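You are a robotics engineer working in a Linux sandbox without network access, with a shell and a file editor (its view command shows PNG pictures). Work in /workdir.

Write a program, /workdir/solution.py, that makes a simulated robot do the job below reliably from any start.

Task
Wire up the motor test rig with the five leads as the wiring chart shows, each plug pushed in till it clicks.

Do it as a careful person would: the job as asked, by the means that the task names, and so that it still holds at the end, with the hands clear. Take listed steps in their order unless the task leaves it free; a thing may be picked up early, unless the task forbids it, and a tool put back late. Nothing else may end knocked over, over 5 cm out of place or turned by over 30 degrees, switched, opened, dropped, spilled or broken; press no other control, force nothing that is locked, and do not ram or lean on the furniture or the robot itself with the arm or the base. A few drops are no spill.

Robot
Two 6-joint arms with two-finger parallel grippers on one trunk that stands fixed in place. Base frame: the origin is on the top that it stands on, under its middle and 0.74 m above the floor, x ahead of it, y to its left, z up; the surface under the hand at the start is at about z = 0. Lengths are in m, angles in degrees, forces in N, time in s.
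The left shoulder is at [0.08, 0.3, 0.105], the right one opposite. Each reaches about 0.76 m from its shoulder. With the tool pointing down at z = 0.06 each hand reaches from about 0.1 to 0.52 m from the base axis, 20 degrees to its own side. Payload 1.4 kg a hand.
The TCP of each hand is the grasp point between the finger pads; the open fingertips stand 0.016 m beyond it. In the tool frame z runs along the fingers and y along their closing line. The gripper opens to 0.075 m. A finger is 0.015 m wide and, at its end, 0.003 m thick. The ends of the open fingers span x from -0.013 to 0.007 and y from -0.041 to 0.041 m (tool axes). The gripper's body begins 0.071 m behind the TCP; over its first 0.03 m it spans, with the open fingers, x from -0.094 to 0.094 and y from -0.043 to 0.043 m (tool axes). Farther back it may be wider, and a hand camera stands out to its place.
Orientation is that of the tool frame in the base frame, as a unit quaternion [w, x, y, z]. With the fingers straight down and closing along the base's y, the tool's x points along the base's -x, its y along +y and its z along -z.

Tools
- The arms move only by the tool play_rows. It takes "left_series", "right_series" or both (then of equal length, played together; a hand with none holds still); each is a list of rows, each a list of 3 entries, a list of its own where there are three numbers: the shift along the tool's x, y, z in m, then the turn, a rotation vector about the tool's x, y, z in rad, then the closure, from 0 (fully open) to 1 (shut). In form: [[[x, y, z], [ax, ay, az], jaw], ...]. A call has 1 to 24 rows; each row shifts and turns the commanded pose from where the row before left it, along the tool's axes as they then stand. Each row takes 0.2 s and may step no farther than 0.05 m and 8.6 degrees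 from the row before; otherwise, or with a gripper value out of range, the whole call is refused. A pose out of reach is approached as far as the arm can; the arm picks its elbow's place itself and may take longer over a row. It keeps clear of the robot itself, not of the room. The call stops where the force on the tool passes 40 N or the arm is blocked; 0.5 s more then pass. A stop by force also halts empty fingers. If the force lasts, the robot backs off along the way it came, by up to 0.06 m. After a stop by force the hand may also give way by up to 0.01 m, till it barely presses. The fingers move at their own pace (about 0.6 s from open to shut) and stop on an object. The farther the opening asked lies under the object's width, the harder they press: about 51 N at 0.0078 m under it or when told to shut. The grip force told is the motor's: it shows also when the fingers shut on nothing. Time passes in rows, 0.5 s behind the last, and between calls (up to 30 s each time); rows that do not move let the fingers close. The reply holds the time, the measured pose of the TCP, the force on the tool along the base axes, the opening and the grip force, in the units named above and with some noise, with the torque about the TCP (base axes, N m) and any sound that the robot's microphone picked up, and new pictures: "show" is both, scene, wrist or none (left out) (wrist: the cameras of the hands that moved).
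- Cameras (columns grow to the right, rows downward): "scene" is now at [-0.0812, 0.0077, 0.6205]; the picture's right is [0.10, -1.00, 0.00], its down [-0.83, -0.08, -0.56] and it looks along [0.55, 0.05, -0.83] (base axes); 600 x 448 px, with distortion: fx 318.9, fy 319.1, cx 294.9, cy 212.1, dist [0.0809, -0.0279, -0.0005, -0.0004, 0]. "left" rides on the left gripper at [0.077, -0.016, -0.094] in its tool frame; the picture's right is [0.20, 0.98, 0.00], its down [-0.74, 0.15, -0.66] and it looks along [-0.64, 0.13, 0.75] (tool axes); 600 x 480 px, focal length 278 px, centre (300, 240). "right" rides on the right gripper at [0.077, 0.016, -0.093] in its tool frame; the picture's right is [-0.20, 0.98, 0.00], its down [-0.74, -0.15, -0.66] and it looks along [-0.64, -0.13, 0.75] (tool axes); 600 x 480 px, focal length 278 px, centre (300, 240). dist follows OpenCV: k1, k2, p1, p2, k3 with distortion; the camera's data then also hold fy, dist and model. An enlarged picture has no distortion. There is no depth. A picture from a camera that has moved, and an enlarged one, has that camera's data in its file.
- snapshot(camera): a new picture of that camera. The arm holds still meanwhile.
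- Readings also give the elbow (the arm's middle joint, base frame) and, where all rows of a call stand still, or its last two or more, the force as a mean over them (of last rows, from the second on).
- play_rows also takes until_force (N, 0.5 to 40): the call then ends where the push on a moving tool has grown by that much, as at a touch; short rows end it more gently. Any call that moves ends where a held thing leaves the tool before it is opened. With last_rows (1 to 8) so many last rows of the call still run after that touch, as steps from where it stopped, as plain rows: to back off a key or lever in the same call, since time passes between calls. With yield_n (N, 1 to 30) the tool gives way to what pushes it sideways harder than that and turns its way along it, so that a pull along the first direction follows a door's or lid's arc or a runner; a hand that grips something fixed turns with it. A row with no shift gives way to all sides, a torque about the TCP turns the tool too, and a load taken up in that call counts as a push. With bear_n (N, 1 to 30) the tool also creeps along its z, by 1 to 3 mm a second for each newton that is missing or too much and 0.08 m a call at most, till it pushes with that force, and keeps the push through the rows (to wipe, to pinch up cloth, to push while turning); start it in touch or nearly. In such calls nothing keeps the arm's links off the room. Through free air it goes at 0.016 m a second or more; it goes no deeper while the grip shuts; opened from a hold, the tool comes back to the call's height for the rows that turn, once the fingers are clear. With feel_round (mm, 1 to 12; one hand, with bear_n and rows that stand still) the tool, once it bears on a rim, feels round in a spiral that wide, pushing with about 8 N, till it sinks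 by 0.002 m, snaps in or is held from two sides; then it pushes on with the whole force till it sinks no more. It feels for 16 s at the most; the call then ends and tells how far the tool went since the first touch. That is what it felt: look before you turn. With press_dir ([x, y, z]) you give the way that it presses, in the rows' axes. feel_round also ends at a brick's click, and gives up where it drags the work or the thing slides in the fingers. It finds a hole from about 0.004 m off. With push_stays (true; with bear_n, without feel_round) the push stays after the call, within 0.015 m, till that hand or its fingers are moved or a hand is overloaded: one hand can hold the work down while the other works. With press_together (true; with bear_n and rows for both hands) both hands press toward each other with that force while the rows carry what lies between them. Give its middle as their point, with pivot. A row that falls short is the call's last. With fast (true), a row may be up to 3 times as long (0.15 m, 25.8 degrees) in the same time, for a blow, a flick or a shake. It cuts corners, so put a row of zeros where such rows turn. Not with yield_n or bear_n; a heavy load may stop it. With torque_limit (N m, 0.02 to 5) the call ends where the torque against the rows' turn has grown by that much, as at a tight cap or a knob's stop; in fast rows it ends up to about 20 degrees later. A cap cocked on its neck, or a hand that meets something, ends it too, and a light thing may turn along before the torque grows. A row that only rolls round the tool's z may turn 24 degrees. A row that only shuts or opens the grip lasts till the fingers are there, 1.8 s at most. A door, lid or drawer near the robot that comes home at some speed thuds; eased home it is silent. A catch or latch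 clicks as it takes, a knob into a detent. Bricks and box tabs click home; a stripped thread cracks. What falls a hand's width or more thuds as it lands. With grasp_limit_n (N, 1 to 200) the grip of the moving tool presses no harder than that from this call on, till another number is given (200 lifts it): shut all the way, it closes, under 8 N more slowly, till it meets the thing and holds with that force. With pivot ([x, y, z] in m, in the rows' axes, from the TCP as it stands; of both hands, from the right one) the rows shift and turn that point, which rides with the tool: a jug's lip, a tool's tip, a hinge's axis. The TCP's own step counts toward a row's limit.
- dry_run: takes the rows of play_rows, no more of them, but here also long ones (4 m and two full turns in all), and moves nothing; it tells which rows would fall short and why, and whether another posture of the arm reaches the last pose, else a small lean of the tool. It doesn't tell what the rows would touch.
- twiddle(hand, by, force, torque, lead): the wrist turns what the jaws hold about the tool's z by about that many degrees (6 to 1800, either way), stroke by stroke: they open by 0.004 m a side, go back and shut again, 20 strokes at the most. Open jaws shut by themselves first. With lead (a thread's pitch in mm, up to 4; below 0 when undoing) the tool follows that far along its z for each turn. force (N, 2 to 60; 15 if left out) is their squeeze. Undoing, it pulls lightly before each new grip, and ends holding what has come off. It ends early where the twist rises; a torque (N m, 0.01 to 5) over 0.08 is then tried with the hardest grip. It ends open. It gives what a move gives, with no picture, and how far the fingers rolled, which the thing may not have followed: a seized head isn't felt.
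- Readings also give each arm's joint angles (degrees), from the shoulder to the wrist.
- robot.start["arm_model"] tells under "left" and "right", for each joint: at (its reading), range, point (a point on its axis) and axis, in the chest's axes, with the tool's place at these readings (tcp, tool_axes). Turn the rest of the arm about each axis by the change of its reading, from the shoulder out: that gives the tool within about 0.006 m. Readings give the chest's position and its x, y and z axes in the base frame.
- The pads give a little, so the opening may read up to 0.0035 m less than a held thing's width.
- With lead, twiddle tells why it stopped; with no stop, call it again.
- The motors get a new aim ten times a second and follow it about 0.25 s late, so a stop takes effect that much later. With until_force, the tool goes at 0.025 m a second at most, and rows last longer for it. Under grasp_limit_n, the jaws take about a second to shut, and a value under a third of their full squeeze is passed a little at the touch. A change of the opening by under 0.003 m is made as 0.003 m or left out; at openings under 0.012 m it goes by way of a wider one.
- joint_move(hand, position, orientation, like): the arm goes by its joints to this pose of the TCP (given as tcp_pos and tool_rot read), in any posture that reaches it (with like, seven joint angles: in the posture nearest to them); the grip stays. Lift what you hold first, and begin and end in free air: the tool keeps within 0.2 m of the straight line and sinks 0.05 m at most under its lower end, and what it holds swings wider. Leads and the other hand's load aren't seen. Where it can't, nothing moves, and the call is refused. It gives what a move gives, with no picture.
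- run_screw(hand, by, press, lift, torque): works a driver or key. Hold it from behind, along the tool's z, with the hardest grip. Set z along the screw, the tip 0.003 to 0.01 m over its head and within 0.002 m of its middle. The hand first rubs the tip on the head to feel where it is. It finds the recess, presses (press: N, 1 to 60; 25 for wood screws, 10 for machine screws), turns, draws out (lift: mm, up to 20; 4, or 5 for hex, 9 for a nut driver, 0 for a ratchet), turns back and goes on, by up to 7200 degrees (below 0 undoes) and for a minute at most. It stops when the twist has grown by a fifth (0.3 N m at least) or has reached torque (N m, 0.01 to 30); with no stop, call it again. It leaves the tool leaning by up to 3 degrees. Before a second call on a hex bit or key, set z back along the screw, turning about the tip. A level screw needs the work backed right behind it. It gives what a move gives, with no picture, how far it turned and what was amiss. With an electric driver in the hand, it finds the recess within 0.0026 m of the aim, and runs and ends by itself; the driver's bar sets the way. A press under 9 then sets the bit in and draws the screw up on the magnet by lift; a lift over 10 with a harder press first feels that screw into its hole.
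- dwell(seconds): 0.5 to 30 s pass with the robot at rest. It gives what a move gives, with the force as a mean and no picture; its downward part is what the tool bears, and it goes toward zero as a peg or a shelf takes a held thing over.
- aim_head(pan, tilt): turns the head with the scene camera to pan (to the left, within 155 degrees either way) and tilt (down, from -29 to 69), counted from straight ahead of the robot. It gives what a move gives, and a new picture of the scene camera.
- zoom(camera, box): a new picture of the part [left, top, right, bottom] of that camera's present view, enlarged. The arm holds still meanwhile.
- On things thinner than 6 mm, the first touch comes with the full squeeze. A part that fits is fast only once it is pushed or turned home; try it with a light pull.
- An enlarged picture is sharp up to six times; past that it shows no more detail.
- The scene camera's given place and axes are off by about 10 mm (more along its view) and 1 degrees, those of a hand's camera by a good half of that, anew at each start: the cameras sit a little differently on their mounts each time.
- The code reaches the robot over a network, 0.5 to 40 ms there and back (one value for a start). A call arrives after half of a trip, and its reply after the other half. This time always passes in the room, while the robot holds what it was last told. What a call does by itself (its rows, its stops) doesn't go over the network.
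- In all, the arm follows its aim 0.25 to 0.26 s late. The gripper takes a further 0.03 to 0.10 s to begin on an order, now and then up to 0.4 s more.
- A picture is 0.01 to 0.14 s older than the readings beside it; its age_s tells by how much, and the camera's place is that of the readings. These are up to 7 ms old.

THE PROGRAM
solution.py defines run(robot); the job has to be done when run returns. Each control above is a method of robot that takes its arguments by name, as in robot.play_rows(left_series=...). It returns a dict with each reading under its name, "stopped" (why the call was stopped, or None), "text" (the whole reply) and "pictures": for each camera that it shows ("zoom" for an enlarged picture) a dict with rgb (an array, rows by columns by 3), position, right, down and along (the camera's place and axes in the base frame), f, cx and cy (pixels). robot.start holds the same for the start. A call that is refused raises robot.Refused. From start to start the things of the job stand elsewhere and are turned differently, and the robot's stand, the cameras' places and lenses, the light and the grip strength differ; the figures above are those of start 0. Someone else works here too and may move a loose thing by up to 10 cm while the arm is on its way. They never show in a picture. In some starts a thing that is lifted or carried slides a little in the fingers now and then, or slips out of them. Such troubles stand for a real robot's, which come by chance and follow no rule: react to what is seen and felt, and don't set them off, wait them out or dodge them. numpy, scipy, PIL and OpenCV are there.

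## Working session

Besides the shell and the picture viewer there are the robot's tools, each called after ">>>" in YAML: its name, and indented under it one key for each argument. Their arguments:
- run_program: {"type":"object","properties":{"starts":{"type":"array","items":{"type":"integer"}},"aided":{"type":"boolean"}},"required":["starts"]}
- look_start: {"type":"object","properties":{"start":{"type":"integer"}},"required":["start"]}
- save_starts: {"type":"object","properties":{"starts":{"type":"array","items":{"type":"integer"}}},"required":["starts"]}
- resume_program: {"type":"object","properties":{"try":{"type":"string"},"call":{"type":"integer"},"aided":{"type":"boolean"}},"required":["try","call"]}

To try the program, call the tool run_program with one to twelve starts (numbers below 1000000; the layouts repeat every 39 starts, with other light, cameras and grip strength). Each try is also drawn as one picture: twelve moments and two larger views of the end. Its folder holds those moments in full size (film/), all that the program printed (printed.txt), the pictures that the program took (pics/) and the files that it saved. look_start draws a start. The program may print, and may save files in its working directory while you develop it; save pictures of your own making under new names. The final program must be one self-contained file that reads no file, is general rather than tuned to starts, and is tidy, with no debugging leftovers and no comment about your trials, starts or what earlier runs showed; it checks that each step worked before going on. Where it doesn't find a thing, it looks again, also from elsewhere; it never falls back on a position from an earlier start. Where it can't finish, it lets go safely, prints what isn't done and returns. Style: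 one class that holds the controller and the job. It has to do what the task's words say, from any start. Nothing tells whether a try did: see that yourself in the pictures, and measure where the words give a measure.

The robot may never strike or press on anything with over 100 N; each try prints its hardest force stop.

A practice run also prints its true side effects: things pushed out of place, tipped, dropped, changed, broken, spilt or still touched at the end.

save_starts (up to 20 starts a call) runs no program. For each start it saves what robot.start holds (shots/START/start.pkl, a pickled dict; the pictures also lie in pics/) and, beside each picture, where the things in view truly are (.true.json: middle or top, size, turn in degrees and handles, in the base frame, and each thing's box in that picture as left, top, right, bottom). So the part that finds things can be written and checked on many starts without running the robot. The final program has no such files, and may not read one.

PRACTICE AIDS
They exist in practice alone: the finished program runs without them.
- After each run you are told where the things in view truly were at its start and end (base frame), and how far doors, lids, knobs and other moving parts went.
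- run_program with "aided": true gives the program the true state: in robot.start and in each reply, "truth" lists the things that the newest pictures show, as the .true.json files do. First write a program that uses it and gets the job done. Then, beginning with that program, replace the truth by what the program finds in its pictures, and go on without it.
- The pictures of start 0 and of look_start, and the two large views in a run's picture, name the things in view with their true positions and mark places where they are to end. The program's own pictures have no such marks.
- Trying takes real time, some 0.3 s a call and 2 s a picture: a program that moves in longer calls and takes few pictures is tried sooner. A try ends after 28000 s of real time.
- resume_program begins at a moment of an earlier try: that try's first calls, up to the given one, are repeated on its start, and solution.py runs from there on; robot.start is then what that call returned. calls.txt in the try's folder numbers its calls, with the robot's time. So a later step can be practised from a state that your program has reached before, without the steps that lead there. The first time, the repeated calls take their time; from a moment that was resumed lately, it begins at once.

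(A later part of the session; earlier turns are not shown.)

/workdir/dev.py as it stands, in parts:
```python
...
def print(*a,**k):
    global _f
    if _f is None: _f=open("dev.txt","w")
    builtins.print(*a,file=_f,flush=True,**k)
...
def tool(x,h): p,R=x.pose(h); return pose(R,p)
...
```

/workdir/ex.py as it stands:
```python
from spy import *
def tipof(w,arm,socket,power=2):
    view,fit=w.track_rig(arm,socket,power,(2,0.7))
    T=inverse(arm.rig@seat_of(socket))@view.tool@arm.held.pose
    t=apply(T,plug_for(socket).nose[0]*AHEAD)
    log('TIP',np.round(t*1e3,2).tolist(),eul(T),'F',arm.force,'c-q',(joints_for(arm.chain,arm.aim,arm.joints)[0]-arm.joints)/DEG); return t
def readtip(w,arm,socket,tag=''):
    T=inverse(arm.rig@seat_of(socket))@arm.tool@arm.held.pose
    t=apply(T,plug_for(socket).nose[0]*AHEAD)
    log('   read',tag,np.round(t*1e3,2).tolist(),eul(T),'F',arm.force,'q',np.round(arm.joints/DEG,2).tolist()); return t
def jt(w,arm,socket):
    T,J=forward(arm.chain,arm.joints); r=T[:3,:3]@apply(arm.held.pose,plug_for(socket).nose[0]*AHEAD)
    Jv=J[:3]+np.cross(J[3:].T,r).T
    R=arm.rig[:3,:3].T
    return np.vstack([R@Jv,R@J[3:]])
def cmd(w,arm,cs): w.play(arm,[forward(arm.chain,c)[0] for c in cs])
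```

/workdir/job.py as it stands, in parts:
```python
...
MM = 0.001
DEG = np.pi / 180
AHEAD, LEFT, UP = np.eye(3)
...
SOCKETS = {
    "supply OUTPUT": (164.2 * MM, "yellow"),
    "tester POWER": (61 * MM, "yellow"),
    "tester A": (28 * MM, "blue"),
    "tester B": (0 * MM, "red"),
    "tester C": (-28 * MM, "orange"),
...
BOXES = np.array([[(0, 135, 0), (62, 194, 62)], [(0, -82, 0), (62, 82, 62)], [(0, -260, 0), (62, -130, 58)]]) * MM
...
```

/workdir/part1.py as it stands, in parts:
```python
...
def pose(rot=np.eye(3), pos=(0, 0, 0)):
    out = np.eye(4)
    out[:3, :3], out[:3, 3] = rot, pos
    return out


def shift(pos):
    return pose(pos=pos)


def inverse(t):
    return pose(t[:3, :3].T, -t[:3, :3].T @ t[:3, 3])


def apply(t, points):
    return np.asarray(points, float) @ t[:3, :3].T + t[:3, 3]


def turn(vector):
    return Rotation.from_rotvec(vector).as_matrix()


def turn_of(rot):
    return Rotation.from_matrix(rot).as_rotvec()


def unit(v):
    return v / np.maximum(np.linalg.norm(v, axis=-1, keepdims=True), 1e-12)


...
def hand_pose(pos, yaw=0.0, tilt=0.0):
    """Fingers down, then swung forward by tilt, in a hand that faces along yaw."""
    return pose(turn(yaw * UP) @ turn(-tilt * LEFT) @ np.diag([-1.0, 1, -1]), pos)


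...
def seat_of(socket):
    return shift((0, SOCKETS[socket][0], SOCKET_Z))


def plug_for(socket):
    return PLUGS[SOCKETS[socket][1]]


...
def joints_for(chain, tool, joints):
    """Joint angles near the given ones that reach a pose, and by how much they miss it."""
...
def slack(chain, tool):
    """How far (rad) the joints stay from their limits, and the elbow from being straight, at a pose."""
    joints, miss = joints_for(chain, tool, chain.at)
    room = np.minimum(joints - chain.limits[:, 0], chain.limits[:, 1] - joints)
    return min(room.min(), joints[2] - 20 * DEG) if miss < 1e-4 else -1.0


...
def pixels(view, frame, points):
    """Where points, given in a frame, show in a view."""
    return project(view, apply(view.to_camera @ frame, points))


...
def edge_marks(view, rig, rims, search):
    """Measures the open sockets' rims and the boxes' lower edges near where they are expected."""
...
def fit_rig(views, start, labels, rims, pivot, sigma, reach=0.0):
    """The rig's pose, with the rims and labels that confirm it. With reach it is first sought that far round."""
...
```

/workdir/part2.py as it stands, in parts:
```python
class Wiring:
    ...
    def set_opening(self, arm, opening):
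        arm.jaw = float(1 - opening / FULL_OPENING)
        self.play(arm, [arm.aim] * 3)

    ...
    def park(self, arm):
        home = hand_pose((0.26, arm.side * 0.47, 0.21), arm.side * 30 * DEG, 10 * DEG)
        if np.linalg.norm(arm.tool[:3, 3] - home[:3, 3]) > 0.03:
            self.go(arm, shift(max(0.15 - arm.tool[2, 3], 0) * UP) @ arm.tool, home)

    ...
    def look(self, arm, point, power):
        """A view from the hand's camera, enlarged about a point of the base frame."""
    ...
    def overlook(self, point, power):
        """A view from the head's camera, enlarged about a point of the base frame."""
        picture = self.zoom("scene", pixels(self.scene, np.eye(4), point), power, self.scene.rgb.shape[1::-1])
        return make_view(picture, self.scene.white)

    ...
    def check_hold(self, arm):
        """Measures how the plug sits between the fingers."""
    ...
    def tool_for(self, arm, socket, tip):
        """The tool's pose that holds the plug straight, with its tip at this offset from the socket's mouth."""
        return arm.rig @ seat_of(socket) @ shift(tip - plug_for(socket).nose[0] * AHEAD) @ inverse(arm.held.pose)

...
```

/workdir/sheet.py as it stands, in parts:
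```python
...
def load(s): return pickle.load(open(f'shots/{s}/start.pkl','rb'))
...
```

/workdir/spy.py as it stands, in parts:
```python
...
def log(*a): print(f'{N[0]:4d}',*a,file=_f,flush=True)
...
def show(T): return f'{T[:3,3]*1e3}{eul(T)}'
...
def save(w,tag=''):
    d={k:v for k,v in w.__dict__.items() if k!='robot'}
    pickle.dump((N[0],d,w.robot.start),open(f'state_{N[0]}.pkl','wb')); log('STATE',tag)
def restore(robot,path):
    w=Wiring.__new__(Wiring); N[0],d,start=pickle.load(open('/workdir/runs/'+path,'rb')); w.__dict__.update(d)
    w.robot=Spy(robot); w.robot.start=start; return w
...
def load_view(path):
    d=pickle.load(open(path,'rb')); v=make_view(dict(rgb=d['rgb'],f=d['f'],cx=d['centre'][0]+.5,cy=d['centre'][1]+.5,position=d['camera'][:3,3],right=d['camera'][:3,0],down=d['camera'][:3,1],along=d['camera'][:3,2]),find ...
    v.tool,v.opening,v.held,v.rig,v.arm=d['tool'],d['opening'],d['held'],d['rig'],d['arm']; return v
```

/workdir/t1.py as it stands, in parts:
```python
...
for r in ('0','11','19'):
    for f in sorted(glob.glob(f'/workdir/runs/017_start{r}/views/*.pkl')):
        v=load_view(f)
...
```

View /workdir/m.png

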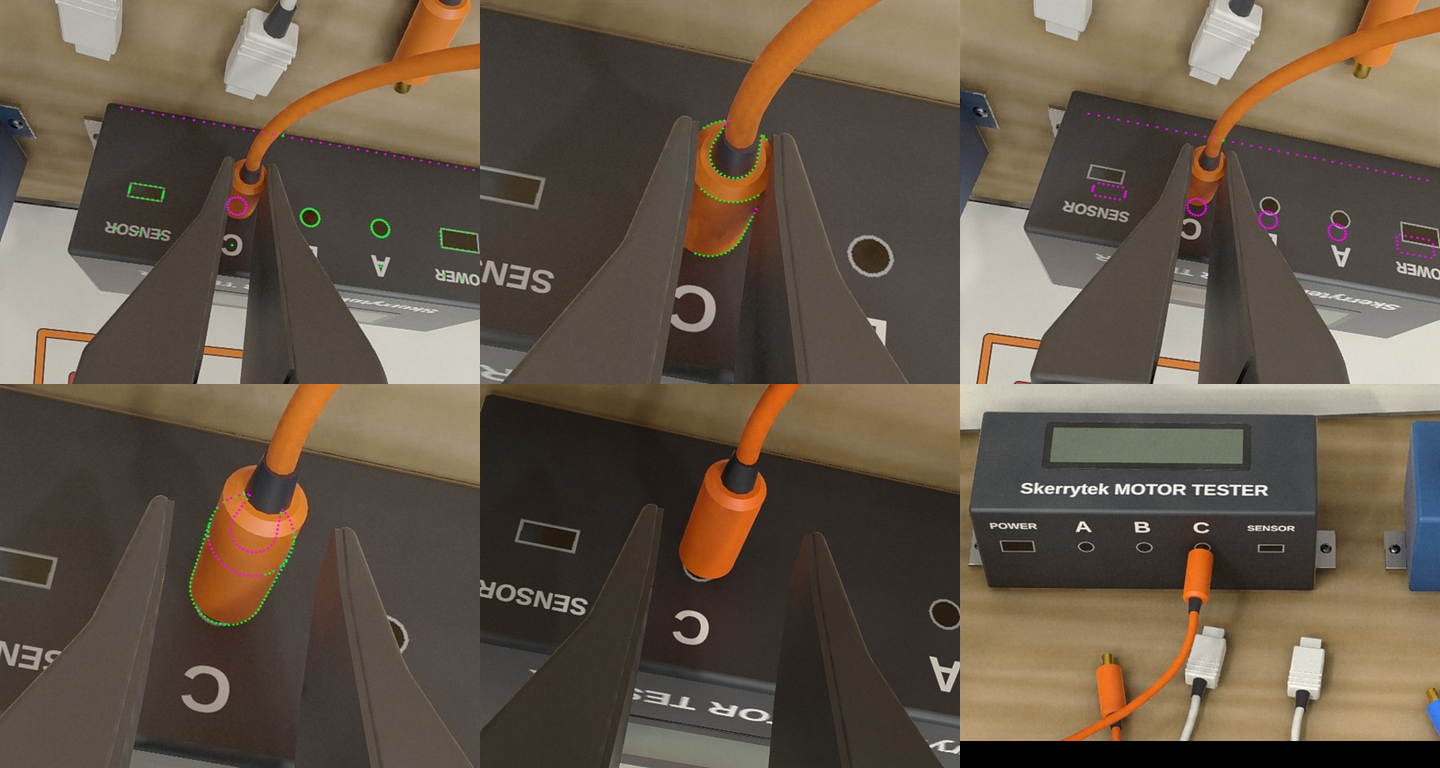

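```bash
cd /workdir && sed -i 's/view,fit=w.track_rig(arm,socket,power,(2,0.7))/view,fit=w.track_rig(arm,socket,power,(3,0.7),0.008)/' ex.py && cat > solution.py <<'E'
import sys; sys.path.insert(0,'/workdir')
from ex import *
def run(robot):
    w=restore(robot,'020_start0/state_65.pkl'); arm=w.arms[0]; S='tester C'
    t=tipof(w,arm,S); anchor=w.tool_for(arm,S,t); axis=arm.rig[:3,0].copy()
    for F in (5,8,11,14,17,20,23,26,29,32):
        J=jt(w,arm,S); way=np.linalg.solve(J,[1,0,0,0,0,0])
        tipnow=apply(arm.tool@arm.held.pose,plug_for(S).nose[0]*AHEAD); tip0=apply(anchor@arm.held.pose,plug_for(S).nose[0]*AHEAD)
        q,_=joints_for(arm.chain,shift(axis*((tipnow-tip0)@axis+1*MM))@anchor,arm.joints)
        c=q+arm.sag+arm.lag*np.tanh((q-arm.joints)/(0.1*DEG))+J[0]*F/STIFFNESS
        cmd(w,arm,[c,c,c]); readtip(w,arm,S,F); t=tipof(w,arm,S)
        if w.clicked: break
    save(w)
    w.check_hold(arm); tipof(w,arm,S)
    cmd(w,arm,[arm.joints+arm.sag]*2); readtip(w,arm,S,F); tipof(w,arm,S); w.check_hold(arm)
    w.set_opening(arm,0.022); w.check_hold(arm); tipof(w,arm,S)
    w.go(arm,shift((-0.025,0,0.025))@arm.tool); w.look(arm,apply(arm.rig@seat_of(S),(-0.01,0,0)),4)
    w.park(arm); w.overlook(apply(w.rig@seat_of(S),(-0.01,0,0)),6)
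E
```

```text
(no output)
```

>>> resume_program:
  try: "runs/020_start0"
  call: 65
  aided: true

```text
start 0: the program ran to its end; ended at 70 s after 33 calls; force stops 0; side effects: none; picture: runs/022_start0/film.png
truly, at the start (base frame, m): yellow lead middle [0.213, 0.294, 0.003]; yellow plug middle [0.311, 0.276, 0.006], turned -115.0 degrees; yellow plug middle [0.288, 0.229, 0.006], turned -115.0 degrees; orange lead middle [0.239, 0.114, 0.003]; orange plug middle [0.341, 0.141, 0.006], turned -83.0 degrees; orange plug middle [0.328, 0.093, 0.006], turned -87.0 degrees; white lead middle [0.252, 0.032, 0.003]; white plug middle [0.35, 0.04, 0.005], turned -101.0 degrees; white plug middle [0.344, -0.008, 0.005], turned -98.0 degrees; blue lead middle [0.233, -0.132, 0.003]; blue plug middle [0.314, -0.073, 0.006], turned -68.0 degrees; blue plug middle [0.333, -0.121, 0.006], turned -68.0 degrees; red lead middle [0.248, -0.228, 0.003]; red plug middle [0.339, -0.187, 0.006], turned -80.0 degrees; red plug middle [0.347, -0.238, 0.006], turned -80.0 degrees; scrap tray middle [0.357, -0.42, 0.015], turned -90.0 degrees
truly, at the end (base frame, m): yellow lead middle [0.213, 0.294, 0.003]; yellow plug middle [0.311, 0.276, 0.006], turned -115.0 degrees; yellow plug middle [0.288, 0.229, 0.006], turned -115.0 degrees; orange lead middle [0.269, 0.075, 0.033]; orange plug middle [0.384, 0.043, 0.036], turned -90.0 degrees; orange plug middle [0.331, 0.085, 0.006], turned -82.0 degrees; white lead middle [0.252, 0.031, 0.003]; white plug middle [0.35, 0.04, 0.005], turned -101.0 degrees; white plug middle [0.344, -0.008, 0.005], turned -98.0 degrees; blue lead middle [0.233, -0.132, 0.003]; blue plug middle [0.314, -0.073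, 0.006], turned -68.0 degrees; blue plug middle [0.333, -0.121, 0.006], turned -68.0 degrees; red lead middle [0.248, -0.228, 0.003]; red plug middle [0.339, -0.187, 0.006], turned -80.0 degrees; red plug middle [0.347, -0.238, 0.006], turned -80.0 degrees; wheel nut middle [0.347, -0.6, 0.094], turned -90.0 degrees
```

```bash
cd /workdir && d=$(ls -d runs/* | tail -1); echo $d; cat $d/dev.txt | cut -c1-150; ls $d/pics | tail -4
```

```text
runs/022_start0
  66     rig [390.6  71.8  -3. ][-1.1  1.4 -1.3] rims tAtBtPtS labels tAtCtPtS
  66 TIP [1.52, -0.06, 0.84] [-0.1 -0.7  0.1] F [-4.1  3.3  1.5] c-q [-0.3  0.9 -0.5 -3.8  0.3  0. ]
  67    read 5 [3.64, 0.15, 1.55] [-0.4  0.3 -0. ] F [-6.3  1.4  0.7] q [43.67, 16.09, 105.11, 36.99, 107.35, 39.84]
  68     rig [391.2  72.5  -2.5][-1.1  1.2 -1.2] rims tAtBtPtS labels tAtCtPtS
  68 TIP [2.36, -0.02, 0.87] [-0.3  0.6  0. ] F [-6.3  1.4  0.7] c-q [-0.9  0.8 -1.6 -3.1  2.1 -0.4]
  69    read 8 [4.1, -0.65, 1.39] [-0.3  0.5 -0. ] F [-8.   3.2  0.2] q [43.63, 16.3, 104.73, 37.22, 107.41, 39.79]
  70     rig [391.7  72.1  -2.2][-1.1  1.2 -1. ] rims tAtBtPtS labels tAtCtPtS
  70 TIP [2.69, -0.04, 0.89] [-0.2  0.4 -0.2] F [-8.   3.2  0.2] c-q [-0.7  0.7 -1.6 -7.   4.7 -0. ]
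  71    read 11 [5.12, 0.16, 1.09] [-0.2  0.2 -0.1] F [-7.9  0.6 -0.9] q [43.53, 16.27, 104.91, 36.77, 107.63, 39.72]
  72     rig [392.2  72.3  -2.1][-1.1  1.1 -1.1] rims tAtBtPtS labels tAtCtPtS
  72 TIP [3.9, -0.03, 0.87] [-0.1  0.3  0. ] F [-7.9  0.6 -0.9] c-q [-1.3  0.7 -1.2 -8.6  5.7 -0.3]
  73    read 14 [6.7, 0.03, 1.21] [0.3 0.7 0. ] F [-13.2   1.8  -0.2] q [43.41, 17.08, 103.61, 37.87, 107.76, 39.55]
  74     rig [393.   72.7  -1.8][-1.2  0.8 -1. ] rims tAtBtPtS labels tAtCtPtS
  74 TIP [4.93, -0.03, 0.84] [ 0.5  0.9 -0.1] F [-13.2   1.8  -0.2] c-q [ -2.    0.1  -2.3 -10.8   6.8  -0.4]
  75    read 17 [7.36, -0.38, 1.09] [ 0.3  0.9 -0.3] F [-13.   -1.2   0.7] q [43.16, 17.1, 103.55, 37.66, 107.45, 39.08]
  76     rig [394.1  72.7  -1.3][-1.3  0.6 -0.9] rims tAtBtPtS labels tAtCtPtS
  76 TIP [5.61, -0.03, 0.79] [ 0.4  1.1 -0.4] F [-13.   -1.2   0.7] c-q [ -2.8  -1.2  -1.4 -13.7   7.4  -0.2]
  77    # ['heard: snap']
  77    read 20 [10.72, -0.1, 0.73] [-0.2  0.6  0.2] F [-16.5   1.4   1. ] q [42.77, 17.21, 103.63, 36.78, 107.58, 39.39]
  78     rig [394.4  73.   -1.5][-1.3  0.4 -0.9] rims tAtBtS labels tAtCtPtS
  78 TIP [9.83, 0.0, 0.6] [-0.1  0.8  0.2] F [-16.5   1.4   1. ] c-q [ -2.7   0.1  -2.2 -15.    9.5   0.4]
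  79    read 23 [11.53, -0.48, 1.19] [0.3 1.5 0. ] F [-20.3   2.1  -1.5] q [42.54, 17.94, 102.29, 38.08, 107.23, 38.99]
  80     rig [395.2  73.   -1. ][-1.4  0.2 -0.9] rims tAtBtS labels tAtCtPtS
  80 TIP [9.83, -0.11, 0.47] [ 0.4  1.6 -0. ] F [-20.3   2.1  -1.5] c-q [ -3.7  -0.   -4.  -17.1   9.8  -0.7]
  81    read 26 [11.17, -0.35, 0.67] [ 0.3  1.5 -0.1] F [-21.3  -0.7   0.1] q [42.53, 17.87, 102.42, 37.88, 107.29, 38.82]
  82     rig [395.9  73.1  -0.7][-1.4  0.1 -0.7] rims tAtBtS labels tAtCtPtS
  82 TIP [9.78, -0.19, 0.48] [ 0.4  1.7 -0.2] F [-21.3  -0.7   0.1] c-q [ -4.   -0.2  -3.1 -20.5  12.1  -0.6]
  83    read 29 [11.23, -0.2, 0.43] [ 0.4  1.7 -0.2] F [-24.7   0.8   0.7] q [42.47, 18.03, 102.18, 38.04, 107.37, 38.87]
  84     rig [396.1  73.3  -0.6][-1.3  0.4 -0.5] rims tAtBtPtS labels tAtCtPtS
  84 TIP [9.9, -0.26, 0.55] [ 0.3  1.2 -0.4] F [-24.7   0.8   0.7] c-q [ -4.6  -0.2  -3.4 -22.7  13.3  -0.7]
  85    read 32 [11.39, -0.22, 0.49] [ 0.2  1.2 -0.4] F [-26.7   0.    1.1] q [42.38, 17.95, 102.32, 37.78, 107.32, 38.76]
  86     rig [397.1  73.6  -0.6][-1.3  0.1 -0.4] rims tAtBtS labels tAtCtPtS
  86 TIP [9.82, -0.32, 0.5] [ 0.3  1.5 -0.5] F [-26.7   0.    1.1] c-q [ -5.1  -0.1  -4.2 -24.5  14.3  -0.7]
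  86 STATE 
  87     plug orange 0.97 [396.5  46.3  35.2][-1.   2.6 -0.3] in grip [-0.5  0.  -0.7][-0.   0.2  0.2]
  88     rig [396.8  73.6  -0.5][-1.3  0.4 -0.4] rims tAtBtPtS labels tAtCtPtS
  88 TIP [8.9, -0.06, 0.2] [0.3 2.1 0.1] F [-26.7   0.    1.1] c-q [ -5.1  -0.1  -4.2 -24.5  14.3  -0.7]
  89    read 32 [3.3, -1.85, -1.65] [ 0.3  3.2 -0.7] F [-2.4  0.3  0. ] q [42.78, 17.81, 102.5, 38.53, 106.57, 38.61]
  90     rig [390.8  72.2  -2.3][-1.2  0.9 -1.5] rims tAtBtS labels tAtCtPtS
  90 TIP [8.82, -0.05, 0.09] [0.4 2.7 0.5] F [-2.4  0.3  0. ] c-q [-0.3  0.1 -0.2 -1.   0.8  0.2]
  91     plug orange 0.97 [390.1  44.9  33.3][-0.9  3.4 -1.2] in grip [-0.5  0.  -0.6][0.  0.1 0.1]
  93     plug orange 0.61 [391.9  45.   32.6][-1.1  8.3  0.1] in grip [-1.2  1.9 -2.5][0.1 5.5 1.5]
  93     plug orange 0.34 [398.1  44.1  35.7][-1.3 -3.6 -2.7] in grip [4.9 1.  1. ][ 0.1 -6.3 -1.6]
  93     plug orange 0.95 [390.   44.9  33.4][-1.3  3.3 -1.2] in grip [-3.1  1.7 -1.8][0.  0.6 0.1]
  94     rig [390.3  72.4  -2.2][-1.1  1.3 -1.2] rims tAtBtS labels tAtCtPtS
  94 TIP [8.75, -0.13, 0.24] [-0.2  2.   0.1] F [0.4 0.6 0. ] c-q [-0.3  0.1 -0.2 -0.3  0.6  0.2]
  95   go left [343.5  43.9  72.8] miss [-0.7 -0.7 -5.   0.5  0.7 -0. ] F [ 0.6 -0.9 -0.2] w 22.5 sag [ 0.1 -0.4 -0.  -0.3  0.1  0. ] lag [0.4 1.1 0.9
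  97   go left [260. 470. 210.] miss [-0.8 -2.2  7.6  1.2 -1.7 -0. ] F [-0.2 -1.3  0.2] w 22.5 sag [ 0.   0.  -0.  -0.2  0.1 -0. ] lag [0.4 0.9 0.8 0.
110_zoom.json
110_zoom.png
112_zoom.json
112_zoom.png
```

```bash
cd /workdir
cat >> ex.py <<'E'
def toolat(w,arm,S,tip,lean=(0,0,0)):
    return arm.rig@seat_of(S)@pose(turn(np.array(lean)*DEG),np.array(tip)*MM)@shift(-plug_for(S).nose[0]*AHEAD)@inverse(arm.held.pose)
def bear(w,arm,S,steps):
    J=jt(w,arm,S); cs=[]; prev=arm.joints
    for tool,F,d in steps:
        q,_=joints_for(arm.chain,tool,prev)
        way=np.linalg.solve(J,np.r_[unit(np.array(d,float)),0,0,0])*MM+(q-prev); prev=q
        cs.append(q+arm.sag+arm.lag*np.tanh(way/(0.1*DEG))+J[:3].T@np.array(F)/STIFFNESS)
    cmd(w,arm,cs)
def trial(w,arm,S,err,lean=(0,6,-4),off=1.3,side=4):
    lean=np.array(lean,float); u=np.array([0,-np.sign(lean[2]),np.sign(lean[1])]); e=np.r_[0,err]
    w.go(arm,toolat(w,arm,S,(-14,0,0)+e-u*off,lean)); tipof(w,arm,S); w.check_hold(arm)
    w.go(arm,toolat(w,arm,S,(-6,0,0)+e-u*off,lean)); tipof(w,arm,S)
    a=toolat(w,arm,S,(0.5,0,0)+e-u*off,lean)
    bear(w,arm,S,[(toolat(w,arm,S,(x,0,0)+e-u*off,lean),(f,0,0),AHEAD) for x,f in ((-3,0),(-1,0),(0,0),(0.5,1),(0.5,2))]); t0=tipof(w,arm,S)
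    bear(w,arm,S,[(toolat(w,arm,S,(0.7,0,0)+e-u*off*(1-k),lean),2.5*AHEAD+unit(u)*side*k,u+0.3*AHEAD) for k in (0.2,0.4,0.6,0.8,1,1)]); t1=tipof(w,arm,S)
    bear(w,arm,S,[(toolat(w,arm,S,t1/MM+AHEAD*k,lean*(1-k)),(3+2*k)*AHEAD+unit(u)*side*(1-k)*0.7,AHEAD) for k in (0.2,0.4,0.6,0.8,1,1)]); t2=tipof(w,arm,S)
    log('RESULT',err,np.round(t0*1e3,2).tolist(),np.round(t1*1e3,2).tolist(),np.round(t2*1e3,2).tolist())
    bear(w,arm,S,[(toolat(w,arm,S,t2/MM-AHEAD*k),(0,0,0),-AHEAD) for k in (0,2,4,8)])
E
cat > solution.py <<'E'
import sys; sys.path.insert(0,'/workdir')
from ex import *
def run(robot):
    w=restore(robot,'019_start0/state_37.pkl'); arm=w.arms[0]; S='tester C'
    for e in ((0,0),(1,0),(-1,0),(0,1),(0,-1),(1,1),(-1,1),(1,-1),(-1,-1)): trial(w,arm,S,e)
E
```

```text
(no output)
```

>>> resume_program:
  try: "runs/019_start0"
  call: 37
  aided: true

```text
start 0: the program ran to its end; ended at 116 s after 108 calls; force stops 0; side effects: rig orange lead a is still touched; picture: runs/023_start0/film.png
truly, at the start (base frame, m): yellow lead middle [0.213, 0.294, 0.003]; yellow plug middle [0.311, 0.276, 0.006], turned -115.0 degrees; yellow plug middle [0.288, 0.229, 0.006], turned -115.0 degrees; orange lead middle [0.239, 0.114, 0.003]; orange plug middle [0.341, 0.141, 0.006], turned -83.0 degrees; orange plug middle [0.328, 0.093, 0.006], turned -87.0 degrees; white lead middle [0.252, 0.032, 0.003]; white plug middle [0.35, 0.04, 0.005], turned -101.0 degrees; white plug middle [0.344, -0.008, 0.005], turned -98.0 degrees; blue lead middle [0.233, -0.132, 0.003]; blue plug middle [0.314, -0.073, 0.006], turned -68.0 degrees; blue plug middle [0.333, -0.121, 0.006], turned -68.0 degrees; red lead middle [0.248, -0.228, 0.003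]; red plug middle [0.339, -0.187, 0.006], turned -80.0 degrees; red plug middle [0.347, -0.238, 0.006], turned -80.0 degrees; scrap tray middle [0.357, -0.42, 0.015], turned -90.0 degrees
truly, at the end (base frame, m): yellow lead middle [0.213, 0.294, 0.003]; yellow plug middle [0.311, 0.276, 0.006], turned -115.0 degrees; yellow plug middle [0.288, 0.229, 0.006], turned -115.0 degrees; orange lead middle [0.262, 0.082, 0.025]; orange plug middle [0.368, 0.044, 0.032], turned -91.0 degrees; orange plug middle [0.331, 0.086, 0.006], turned -81.0 degrees; white lead middle [0.252, 0.031, 0.003]; white plug middle [0.35, 0.04, 0.005], turned -101.0 degrees; white plug middle [0.344, -0.008, 0.005], turned -98.0 degrees; blue lead middle [0.233, -0.132, 0.003]; blue plug middle [0.314, -0.073, 0.006], turned -68.0 degrees; blue plug middle [0.333, -0.121, 0.006], turned -68.0 degrees; red lead middle [0.248, -0.228, 0.003]; red plug middle [0.339, -0.187, 0.006], turned -80.0 degrees; red plug middle [0.347, -0.238, 0.006], turned -80.0 degrees; wheel nut middle [0.347, -0.6, 0.094], turned -90.0 degrees
```

```bash
cd /workdir && d=$(ls -d runs/* | tail -1); echo $d; grep RESULT $d/dev.txt | cut -c1-150; grep -v " rig " $d/dev.txt | head -22 | cut -c1-130
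```

```text
runs/023_start0
  48 RESULT (0, 0) [-0.38, -1.92, -1.73] [-0.53, 0.19, -0.41] [1.42, -0.03, -0.55]
  60 RESULT (1, 0) [-0.26, -0.08, 0.16] [0.41, 0.03, 0.18] [1.13, -0.12, 0.13]
  72 RESULT (-1, 0) [-0.47, -2.08, -1.63] [-0.59, 0.62, 0.24] [1.12, 0.16, -0.11]
  84 RESULT (0, 1) [-0.63, -0.14, -0.31] [0.16, 0.06, -0.07] [1.31, -0.09, -0.2]
  96 RESULT (0, -1) [-0.35, -1.11, -2.29] [-0.41, 0.51, -0.05] [1.34, 0.16, -0.23]
 108 RESULT (1, 1) [0.02, -0.04, 0.53] [0.42, 0.1, 0.56] [1.16, -0.06, 0.5]
 120 RESULT (-1, 1) [0.18, -0.07, 0.34] [0.56, 0.05, 0.38] [1.45, -0.08, 0.37]
 132 RESULT (1, -1) [-0.07, 0.01, -0.61] [0.3, 0.13, -0.58] [1.55, -0.03, -0.64]
 144 RESULT (-1, -1) [-0.16, -2.13, -1.64] [-0.25, 0.39, -0.4] [1.46, 0.05, -0.66]
  38   go left [342.7  46.5  47.3] miss [-1.4  0.1  0.5 -0.2 -0.   0.4] F [-1.9  1.3 -0.3] w 10.5 sag [ 0.1  0.  -0.1 -0.2 -0.  -0
  39 TIP [-15.61, -0.83, -1.55] [-0.2  6.  -3.6] F [-1.9  1.3 -0.3] c-q [-0.4  1.1 -1.2  0.6 -0.7 -0.9]
  40     plug orange 0.95 [364.8  44.2  32.7][-1.5  7.7 -5. ] in grip [ 0.1 -0.1 -0.3][ 0.  -0.6 -0.3]
  41   go left [350.7  46.5  47.7] miss [ 0.1 -0.3 -0.6 -0.2  0.2 -0.2] F [-1.4  1.2  0. ] w 10.5 sag [ 0.1  0.  -0.2 -0.2 -0.   0
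  42 TIP [-6.79, -1.77, -2.19] [-0.3  6.4 -4.2] F [-1.4  1.2  0. ] c-q [-0.2  0.9 -1.1 -0.8 -0.4 -0.5]
  44 TIP [-0.38, -1.92, -1.73] [-0.3  6.  -4.2] F [-3.8  1.3 -1. ] c-q [-0.5  0.7 -1.2 -1.6  0.9 -0.3]
  46 TIP [-0.53, 0.19, -0.41] [-0.1  6.2 -4.1] F [-2.8 -3.5 -3.6] c-q [-1.2 -1.5 -0.8 -0.6  3.  -0.5]
  48 TIP [1.42, -0.03, -0.55] [-0.2  0.9 -0.5] F [-3.9  0.1 -0.2] c-q [-0.6 -0.2 -0.6 -4.5  3.   0.2]
  48 RESULT (0, 0) [-0.38, -1.92, -1.73] [-0.53, 0.19, -0.41] [1.42, -0.03, -0.55]
  50   go left [344.1  48.3  48.2] miss [ 0.2 -0.  -0.2 -0.1 -0.1  0.2] F [-1.5  1.   0.2] w 10.5 sag [ 0.1  0.  -0.2 -0.1 -0.  -0
  51 TIP [-13.05, 0.52, -0.91] [-0.3  5.9 -3.6] F [-1.5  1.   0.2] c-q [-0.2  1.  -1.2  0.8 -0.7 -0.8]
  52     plug orange 0.90 [367.   46.   33.6][-1.6  5.6 -5.2] in grip [-0.3 -0.1  0.3][ 0.  -2.2 -0.3]
  53   go left [351.1  47.7  47.6] miss [ 0.2 -0.2  0.4 -0.1  0.1 -0.1] F [-1.5  1.6  0.5] w 10.5 sag [ 0.2  0.  -0.2 -0.1  0.1  0
  54 TIP [-6.39, -0.51, -1.23] [-0.2  5.8 -4. ] F [-1.5  1.6  0.5] c-q [-0.2  1.  -1.1  0.7 -0.5 -0.6]
  56 TIP [-0.26, -0.08, 0.16] [-0.1  5.9 -4.1] F [-3.4  2.3 -0.5] c-q [-0.4  0.9 -1.1 -1.7  0.7 -0.3]
  58 TIP [0.41, 0.03, 0.18] [-0.3  6.  -4.3] F [-2.1 -3.2 -2.4] c-q [-1.2 -1.4 -0.8 -0.4  3.  -0.5]
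  60 TIP [1.13, -0.12, 0.13] [-0.3  1.3 -0.6] F [-4.9  0.2 -0.9] c-q [-0.6  0.1 -1.  -4.4  3.3  0.2]
  60 RESULT (1, 0) [-0.26, -0.08, 0.16] [0.41, 0.03, 0.18] [1.13, -0.12, 0.13]
  62   go left [344.8  46.2  48.5] miss [ 1.  -0.1  1.   0.1 -0.2  0. ] F [-1.   1.1 -1. ] w 10.5 sag [ 0.2  0.  -0.1 -0.2 -0.   0
  63 TIP [-12.12, -1.69, 0.29] [ 0.   5.6 -3.8] F [-1.   1.1 -1. ] c-q [-0.2  0.9 -0.9  0.6 -0.8 -0.6]
  64     plug orange 0.91 [368.9  44.3  34.6][-1.4  6.6 -5.3] in grip [-0.2 -0.1  0.5][ 0.  -2.7 -0.2]
  65   go left [351.4  46.   48. ] miss [-0.   0.   0.3  0.1  0.2 -0.1] F [-2.3  1.3 -0.5] w 10.5 sag [ 0.2 -0.   0.1 -0.4  0.1  0
```

```bash
cd /workdir && cat > t2.py <<'E'
import glob,os
os.chdir('/tmp'); import sys; sys.path.insert(0,'/workdir')
from spy import *
for r in ('0','11','19'):
    st=sorted(glob.glob(f'/workdir/runs/017_start{r}/state_*.pkl'))[0]; lab=pickle.load(open(st,'rb'))[1]['labels']
    fs=sorted(glob.glob(f'/workdir/runs/017_start{r}/views/*.pkl'))
    for f,g in zip(fs,fs[1:]):
        v=load_view(f)
        if v.held is None or v.f>600 or v.opening>0.02: continue
        rig=load_view(g).rig if v.f<400 else v.rig
        piv=apply(inverse(rig),v.tool[:3,3])*(0,1,1)
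        fit=fit_rig([v],rig,lab,list(SOCKETS),piv,np.repeat((5*MM,2*DEG),3),0.01)
        m=edge_marks(v,fit.pose,[],3*MM); ok=m.weight>0
        d=((m.found-pixels(v,fit.pose,m.points))*m.normals).sum(1); per=((pixels(v,fit.pose,m.points-MM*UP)-pixels(v,fit.pose,m.points))*m.normals).sum(1)
        out=[]
        for lo,hi in BOXES[:,:,1]:
            k=ok&(m.points[:,1]>lo)&(m.points[:,1]<hi); out.append('%5.2f(%2d)'%(np.median((d/per)[k]),k.sum()) if k.sum()>3 else '    -    ')
        print(r,f[-8:-4],int(v.f),len(fit.rims),len(fit.labels),*out,show(fit.pose))
E
python3 t2.py
```

```text
0 0054 361 6 5  1.15(13)  1.10(30)  1.22(21) [388.4  71.1  -5.4][-0.9  2.3 -1.1]
0 0057 556 3 3     -      1.34(31)     -     [389.4  71.2  -3.4][-1.2  1.7 -1.2]
0 0078 362 4 5     -      1.10(29)  1.17(23) [408.   61.    7.5][ 1.8  0.1 -5.7]
0 0081 556 2 2     -      0.12( 5)  0.80(22) [406.6  65.7   6.6][ 1.6  0.6 -5.4]
0 0102 362 3 2     -      0.79(18)  0.93(20) [410.2  60.8   2. ][ 0.3  0.7 -5.8]
0 0105 556 1 1     -         -      0.67(20) [414.4  63.1   1.1][-0.1  1.1 -6.8]
0 0126 362 3 2     -      1.18(10)  1.25(21) [413.7  60.9   7.3][ 1.6  0.1 -5.5]
0 0129 556 2 2     -         -      1.84(22) [414.1  64.4   8. ][ 1.9 -1.5 -5. ]
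0 0150 361 3 3  1.15(11)  1.09(19)     -     [383.9  68.6  -0.2][-1.2  1.8 -1.7]
11 0038 361 6 5  1.00(13)  1.05(37)     -     [393.9  71.7   2.3][-1.2 -0.2  2.3]
11 0041 556 3 2  1.52( 6)  1.18(21)     -     [393.8  71.7   2.1][-1.4 -0.6  1.8]
11 0062 361 4 3  0.97( 5)  0.83(33)  0.94(13) [389.8  71.7   0.9][-1.3  0.   2.3]
11 0065 556 3 2     -      1.18(34)     -     [390.4  71.1   0.8][-1.3 -0.7  2.4]
11 0086 361 5 4     -      1.01(18)  1.10(28) [382.1  72.2  -3.5][-0.4  1.7  2.5]
11 0089 556 3 3     -      1.38( 7)  1.11(20) [384.8  72.3  -3.1][-0.4  1.6  2.1]
11 0110 361 4 2     -      0.80(13)  0.92(23) [380.   73.3  -3.2][-0.2  2.2  2.6]
11 0113 556 2 2     -         -      1.86(23) [385.9  72.7  -3. ][-0.3 -0.3  1.7]
11 0134 362 2 2     -      0.25( 7)  0.64(20) [377.2  73.1  -3.2][-0.2  2.5  3. ]
11 0137 556 2 2     -         -      1.47(22) [380.7  73.   -1.8][-0.   0.4  2.6]
11 0158 361 2 2  0.93( 5)  1.03(17)     -     [396.9  72.3   4. ][-1.  -0.   1.9]
19 0038 361 5 5  0.42(13)  0.76(39)     -     [387.5  28.  -10.4][ 1.   4.5 -1.1]
19 0041 556 2 4  1.28( 8)  1.33(24)     -     [389.   27.5  -7.8][ 0.6  2.8 -1.3]
19 0062 361 4 4  0.59( 8)  0.72(33)  0.86(15) [391.1  29.6  -6.4][ 1.1  3.9 -1.1]
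19 0065 556 3 2     -      1.19(34)     -     [391.9  29.   -5.4][ 0.9  2.9 -1.1]
19 0086 361 7 6     -      0.83(27)  0.76(27) [390.9  16.5  -6. ][-1.9  1.9  0.4]
19 0089 556 2 3     -      0.04( 5)  0.75(27) [388.9  16.8  -6.6][-2.   2.2  0.6]
19 0110 362 2 2     -      0.29(14)  0.42(19) [386.5  17.3  -6.5][-1.7  3.   0.7]
19 0113 556 3 2     -         -      1.51(21) [387.9  17.5  -5.1][-1.4  0.3  1. ]
19 0134 361 3 3     -      1.04( 9)  1.10(25) [389.   16.2  -9.4][-1.7  1.7  0.6]
19 0137 556 2 2     -         -      2.02(22) [387.7  17.6  -8. ][-1.4 -0.3  1.8]
19 0158 362 1 2  0.11( 7)  0.26(14)     -     [382.9  23.6  -2.2][-0.8  4.5 -1.1]
```

```bash
cd /workdir && cat > solution.py <<'E'
import sys; sys.path.insert(0,'/workdir')
from ex import *
def run(robot):
    w=restore(robot,'019_start0/state_20.pkl'); arm=w.arms[0]
    def dry(path):
        rows=[];a=arm.aim
        for t in path:
            c=inverse(a)@t; rows.append([c[:3,3].tolist(),turn_of(c[:3,:3]).tolist(),0.5]); a=t
        return robot.dry_run(left_series=rows)
    t0=time.time()
    o=dry([hand_pose((0.32,0.25,0.14),0,0.5),hand_pose((0.32,0.25,0.02),0,0.5)]); log({k:v for k,v in o.items() if k!='pictures'})
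    o=dry([hand_pose((0.32,0.25,0.14),0,0.5),hand_pose((0.2,0.25,0.02),0,0.5)]); log({k:v for k,v in o.items() if k!='pictures'})
    for yaw in (-60,-30,0,30,60):
      for y in (0.35,0.25,0.15,0.05,-0.05,-0.15):
        out=[]
        for z in (0.015,0.08):
            lo,hi=0.14,0.38
            for _ in range(4):
                m=(lo+hi)/2; T=hand_pose((m,y,z),yaw*DEG,TILT)
                o=dry([hand_pose((0.36,y,0.15),yaw*DEG/2,TILT/2),T])
                if 'short' in o['text'].split('row 2')[-1] and 'row 2' in o['text']: lo=m
                else: hi=m
            out.append('%.3f(%.0f)'%(hi,slack(arm.chain,hand_pose((hi,y,z),yaw*DEG,TILT))/DEG))
        log(yaw,y,*out)
    log(time.time()-t0)
E
```

```text
(no output)
```

>>> resume_program:
  try: "runs/019_start0"
  call: 20
  aided: true

```text
start 0: the program ran to its end; ended at 18 s after 242 calls; force stops 0; side effects: none; picture: runs/024_start0/film.png
truly, at the start (base frame, m): yellow lead middle [0.213, 0.294, 0.003]; yellow plug middle [0.311, 0.276, 0.006], turned -115.0 degrees; yellow plug middle [0.288, 0.229, 0.006], turned -115.0 degrees; orange lead middle [0.239, 0.114, 0.003]; orange plug middle [0.341, 0.141, 0.006], turned -83.0 degrees; orange plug middle [0.328, 0.093, 0.006], turned -87.0 degrees; white lead middle [0.252, 0.032, 0.003]; white plug middle [0.35, 0.04, 0.005], turned -101.0 degrees; white plug middle [0.344, -0.008, 0.005], turned -98.0 degrees; blue lead middle [0.233, -0.132, 0.003]; blue plug middle [0.314, -0.073, 0.006], turned -68.0 degrees; blue plug middle [0.333, -0.121, 0.006], turned -68.0 degrees; red lead middle [0.248, -0.228, 0.003]; red plug middle [0.339, -0.187, 0.006], turned -80.0 degrees; red plug middle [0.347, -0.238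, 0.006], turned -80.0 degrees; scrap tray middle [0.357, -0.42, 0.015], turned -90.0 degrees
truly, at the end (base frame, m): yellow lead middle [0.213, 0.294, 0.003]; yellow plug middle [0.311, 0.276, 0.006], turned -115.0 degrees; yellow plug middle [0.288, 0.229, 0.006], turned -115.0 degrees; orange lead middle [0.239, 0.114, 0.003]; orange plug middle [0.341, 0.141, 0.006], turned -83.0 degrees; orange plug middle [0.328, 0.093, 0.006], turned -87.0 degrees; white lead middle [0.252, 0.032, 0.003]; white plug middle [0.35, 0.04, 0.005], turned -101.0 degrees; white plug middle [0.344, -0.008, 0.005], turned -98.0 degrees; blue lead middle [0.233, -0.132, 0.003]; blue plug middle [0.314, -0.073, 0.006], turned -68.0 degrees; blue plug middle [0.333, -0.121, 0.006], turned -68.0 degrees; red lead middle [0.248, -0.228, 0.003]; red plug middle [0.339, -0.187, 0.006], turned -80.0 degrees; red plug middle [0.347, -0.238, 0.006], turned -80.0 degrees; wheel nut middle [0.347, -0.6, 0.094], turned -90.0 degrees
```

```bash
cd /workdir && d=$(ls -d runs/* | tail -1); echo $d; cat $d/dev.txt | cut -c1-700
```

```text
runs/024_start0
  20 {'stopped': None, 'text': 'every row is in reach', 'every row is in reach': '', 'truth': [{'name': 'yellow lead', 'centre': [0.213, 0.294, 0.003], 'corners': [[0.158, 0.295, 0.002], [0.268, 0.239, 0.006], [0.29, 0.286, 0.006], [0.186, 0.341, 0.002]], 'top_z': 0.006}, {'name': 'yellow plug', 'centre': [0.311, 0.276, 0.006], 'size': [0.018, 0.011, 0.032], 'yaw': -115.0, 'tilt': 90, 'foot_top_z': [0.0, 0.011]}, {'name': 'yellow plug', 'centre': [0.288, 0.229, 0.006], 'size': [0.018, 0.011, 0.032], 'yaw': -115.0, 'tilt': 90, 'foot_top_z': [0.0, 0.011]}, {'name': 'orange lead', 'centre': [0.239, 0.114, 0.003], 'corners': [[0.185, 0.094, 0.002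], [0.306, 0.092, 0.006], [0.318, 0.139, 0.006], [
  20 {'stopped': None, 'text': "left hand would fall short: row 2 (row 2: the arm would meet the robot's body; short by 0.038 m and 0.0 degrees; no clear posture reaches the last pose from here; it does with the tool turned by [0.0, 15.0, 0.0] degrees about the base axes)", 'left hand would fall short': "row 2 (row 2: the arm would meet the robot's body; short by 0.038 m and 0.0 degrees; no clear posture reaches the last pose from here; it does with the tool turned by [0.0, 15.0, 0.0] degrees about the base axes)", 'truth': [{'name': 'yellow lead', 'centre': [0.213, 0.294, 0.003], 'corners': [[0.158, 0.295, 0.002], [0.268, 0.239, 0.006], [0.29, 0.286, 0.006], [0.186, 0.341, 0.002]], 'top_z':
  20 -60 0.35 0.185(15) 0.185(9)
  20 -60 0.25 0.185(17) 0.185(24)
  20 -60 0.15 0.200(21) 0.200(34)
  20 -60 0.05 0.155(31) 0.155(43)
  20 -60 -0.05 0.155(52) 0.155(54)
  20 -60 -0.15 0.155(61) 0.155(48)
  20 -30 0.35 0.215(21) 0.185(20)
  20 -30 0.25 0.260(21) 0.260(35)
  20 -30 0.15 0.230(24) 0.155(33)
  20 -30 0.05 0.155(36) 0.155(44)
  20 -30 -0.05 0.155(58) 0.155(44)
  20 -30 -0.15 0.155(48) 0.155(35)
  20 0 0.35 0.260(21) 0.260(35)
  20 0 0.25 0.245(19) 0.155(19)
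  20 0 0.15 0.155(25) 0.155(26)
  20 0 0.05 0.170(45) 0.155(29)
  20 0 -0.05 0.155(37) 0.155(25)
  20 0 -0.15 0.155(25) 0.155(11)
  20 30 0.35 0.230(18) 0.230(32)
  20 30 0.25 0.185(19) 0.185(20)
  20 30 0.15 0.155(14) 0.155(13)
  20 30 0.05 0.155(7) 0.155(7)
  20 30 -0.05 0.155(4) 0.155(4)
  20 30 -0.15 0.155(-2) 0.155(-57)
  20 60 0.35 0.170(15) 0.155(18)
  20 60 0.25 0.185(15) 0.185(9)
  20 60 0.15 0.215(-0) 0.215(-0)
  20 60 0.05 0.290(0) 0.290(0)
  20 60 -0.05 0.155(-25) 0.155(-25)
  20 60 -0.15 0.155(-57) 0.155(-57)
  20 22.788976907730103
```

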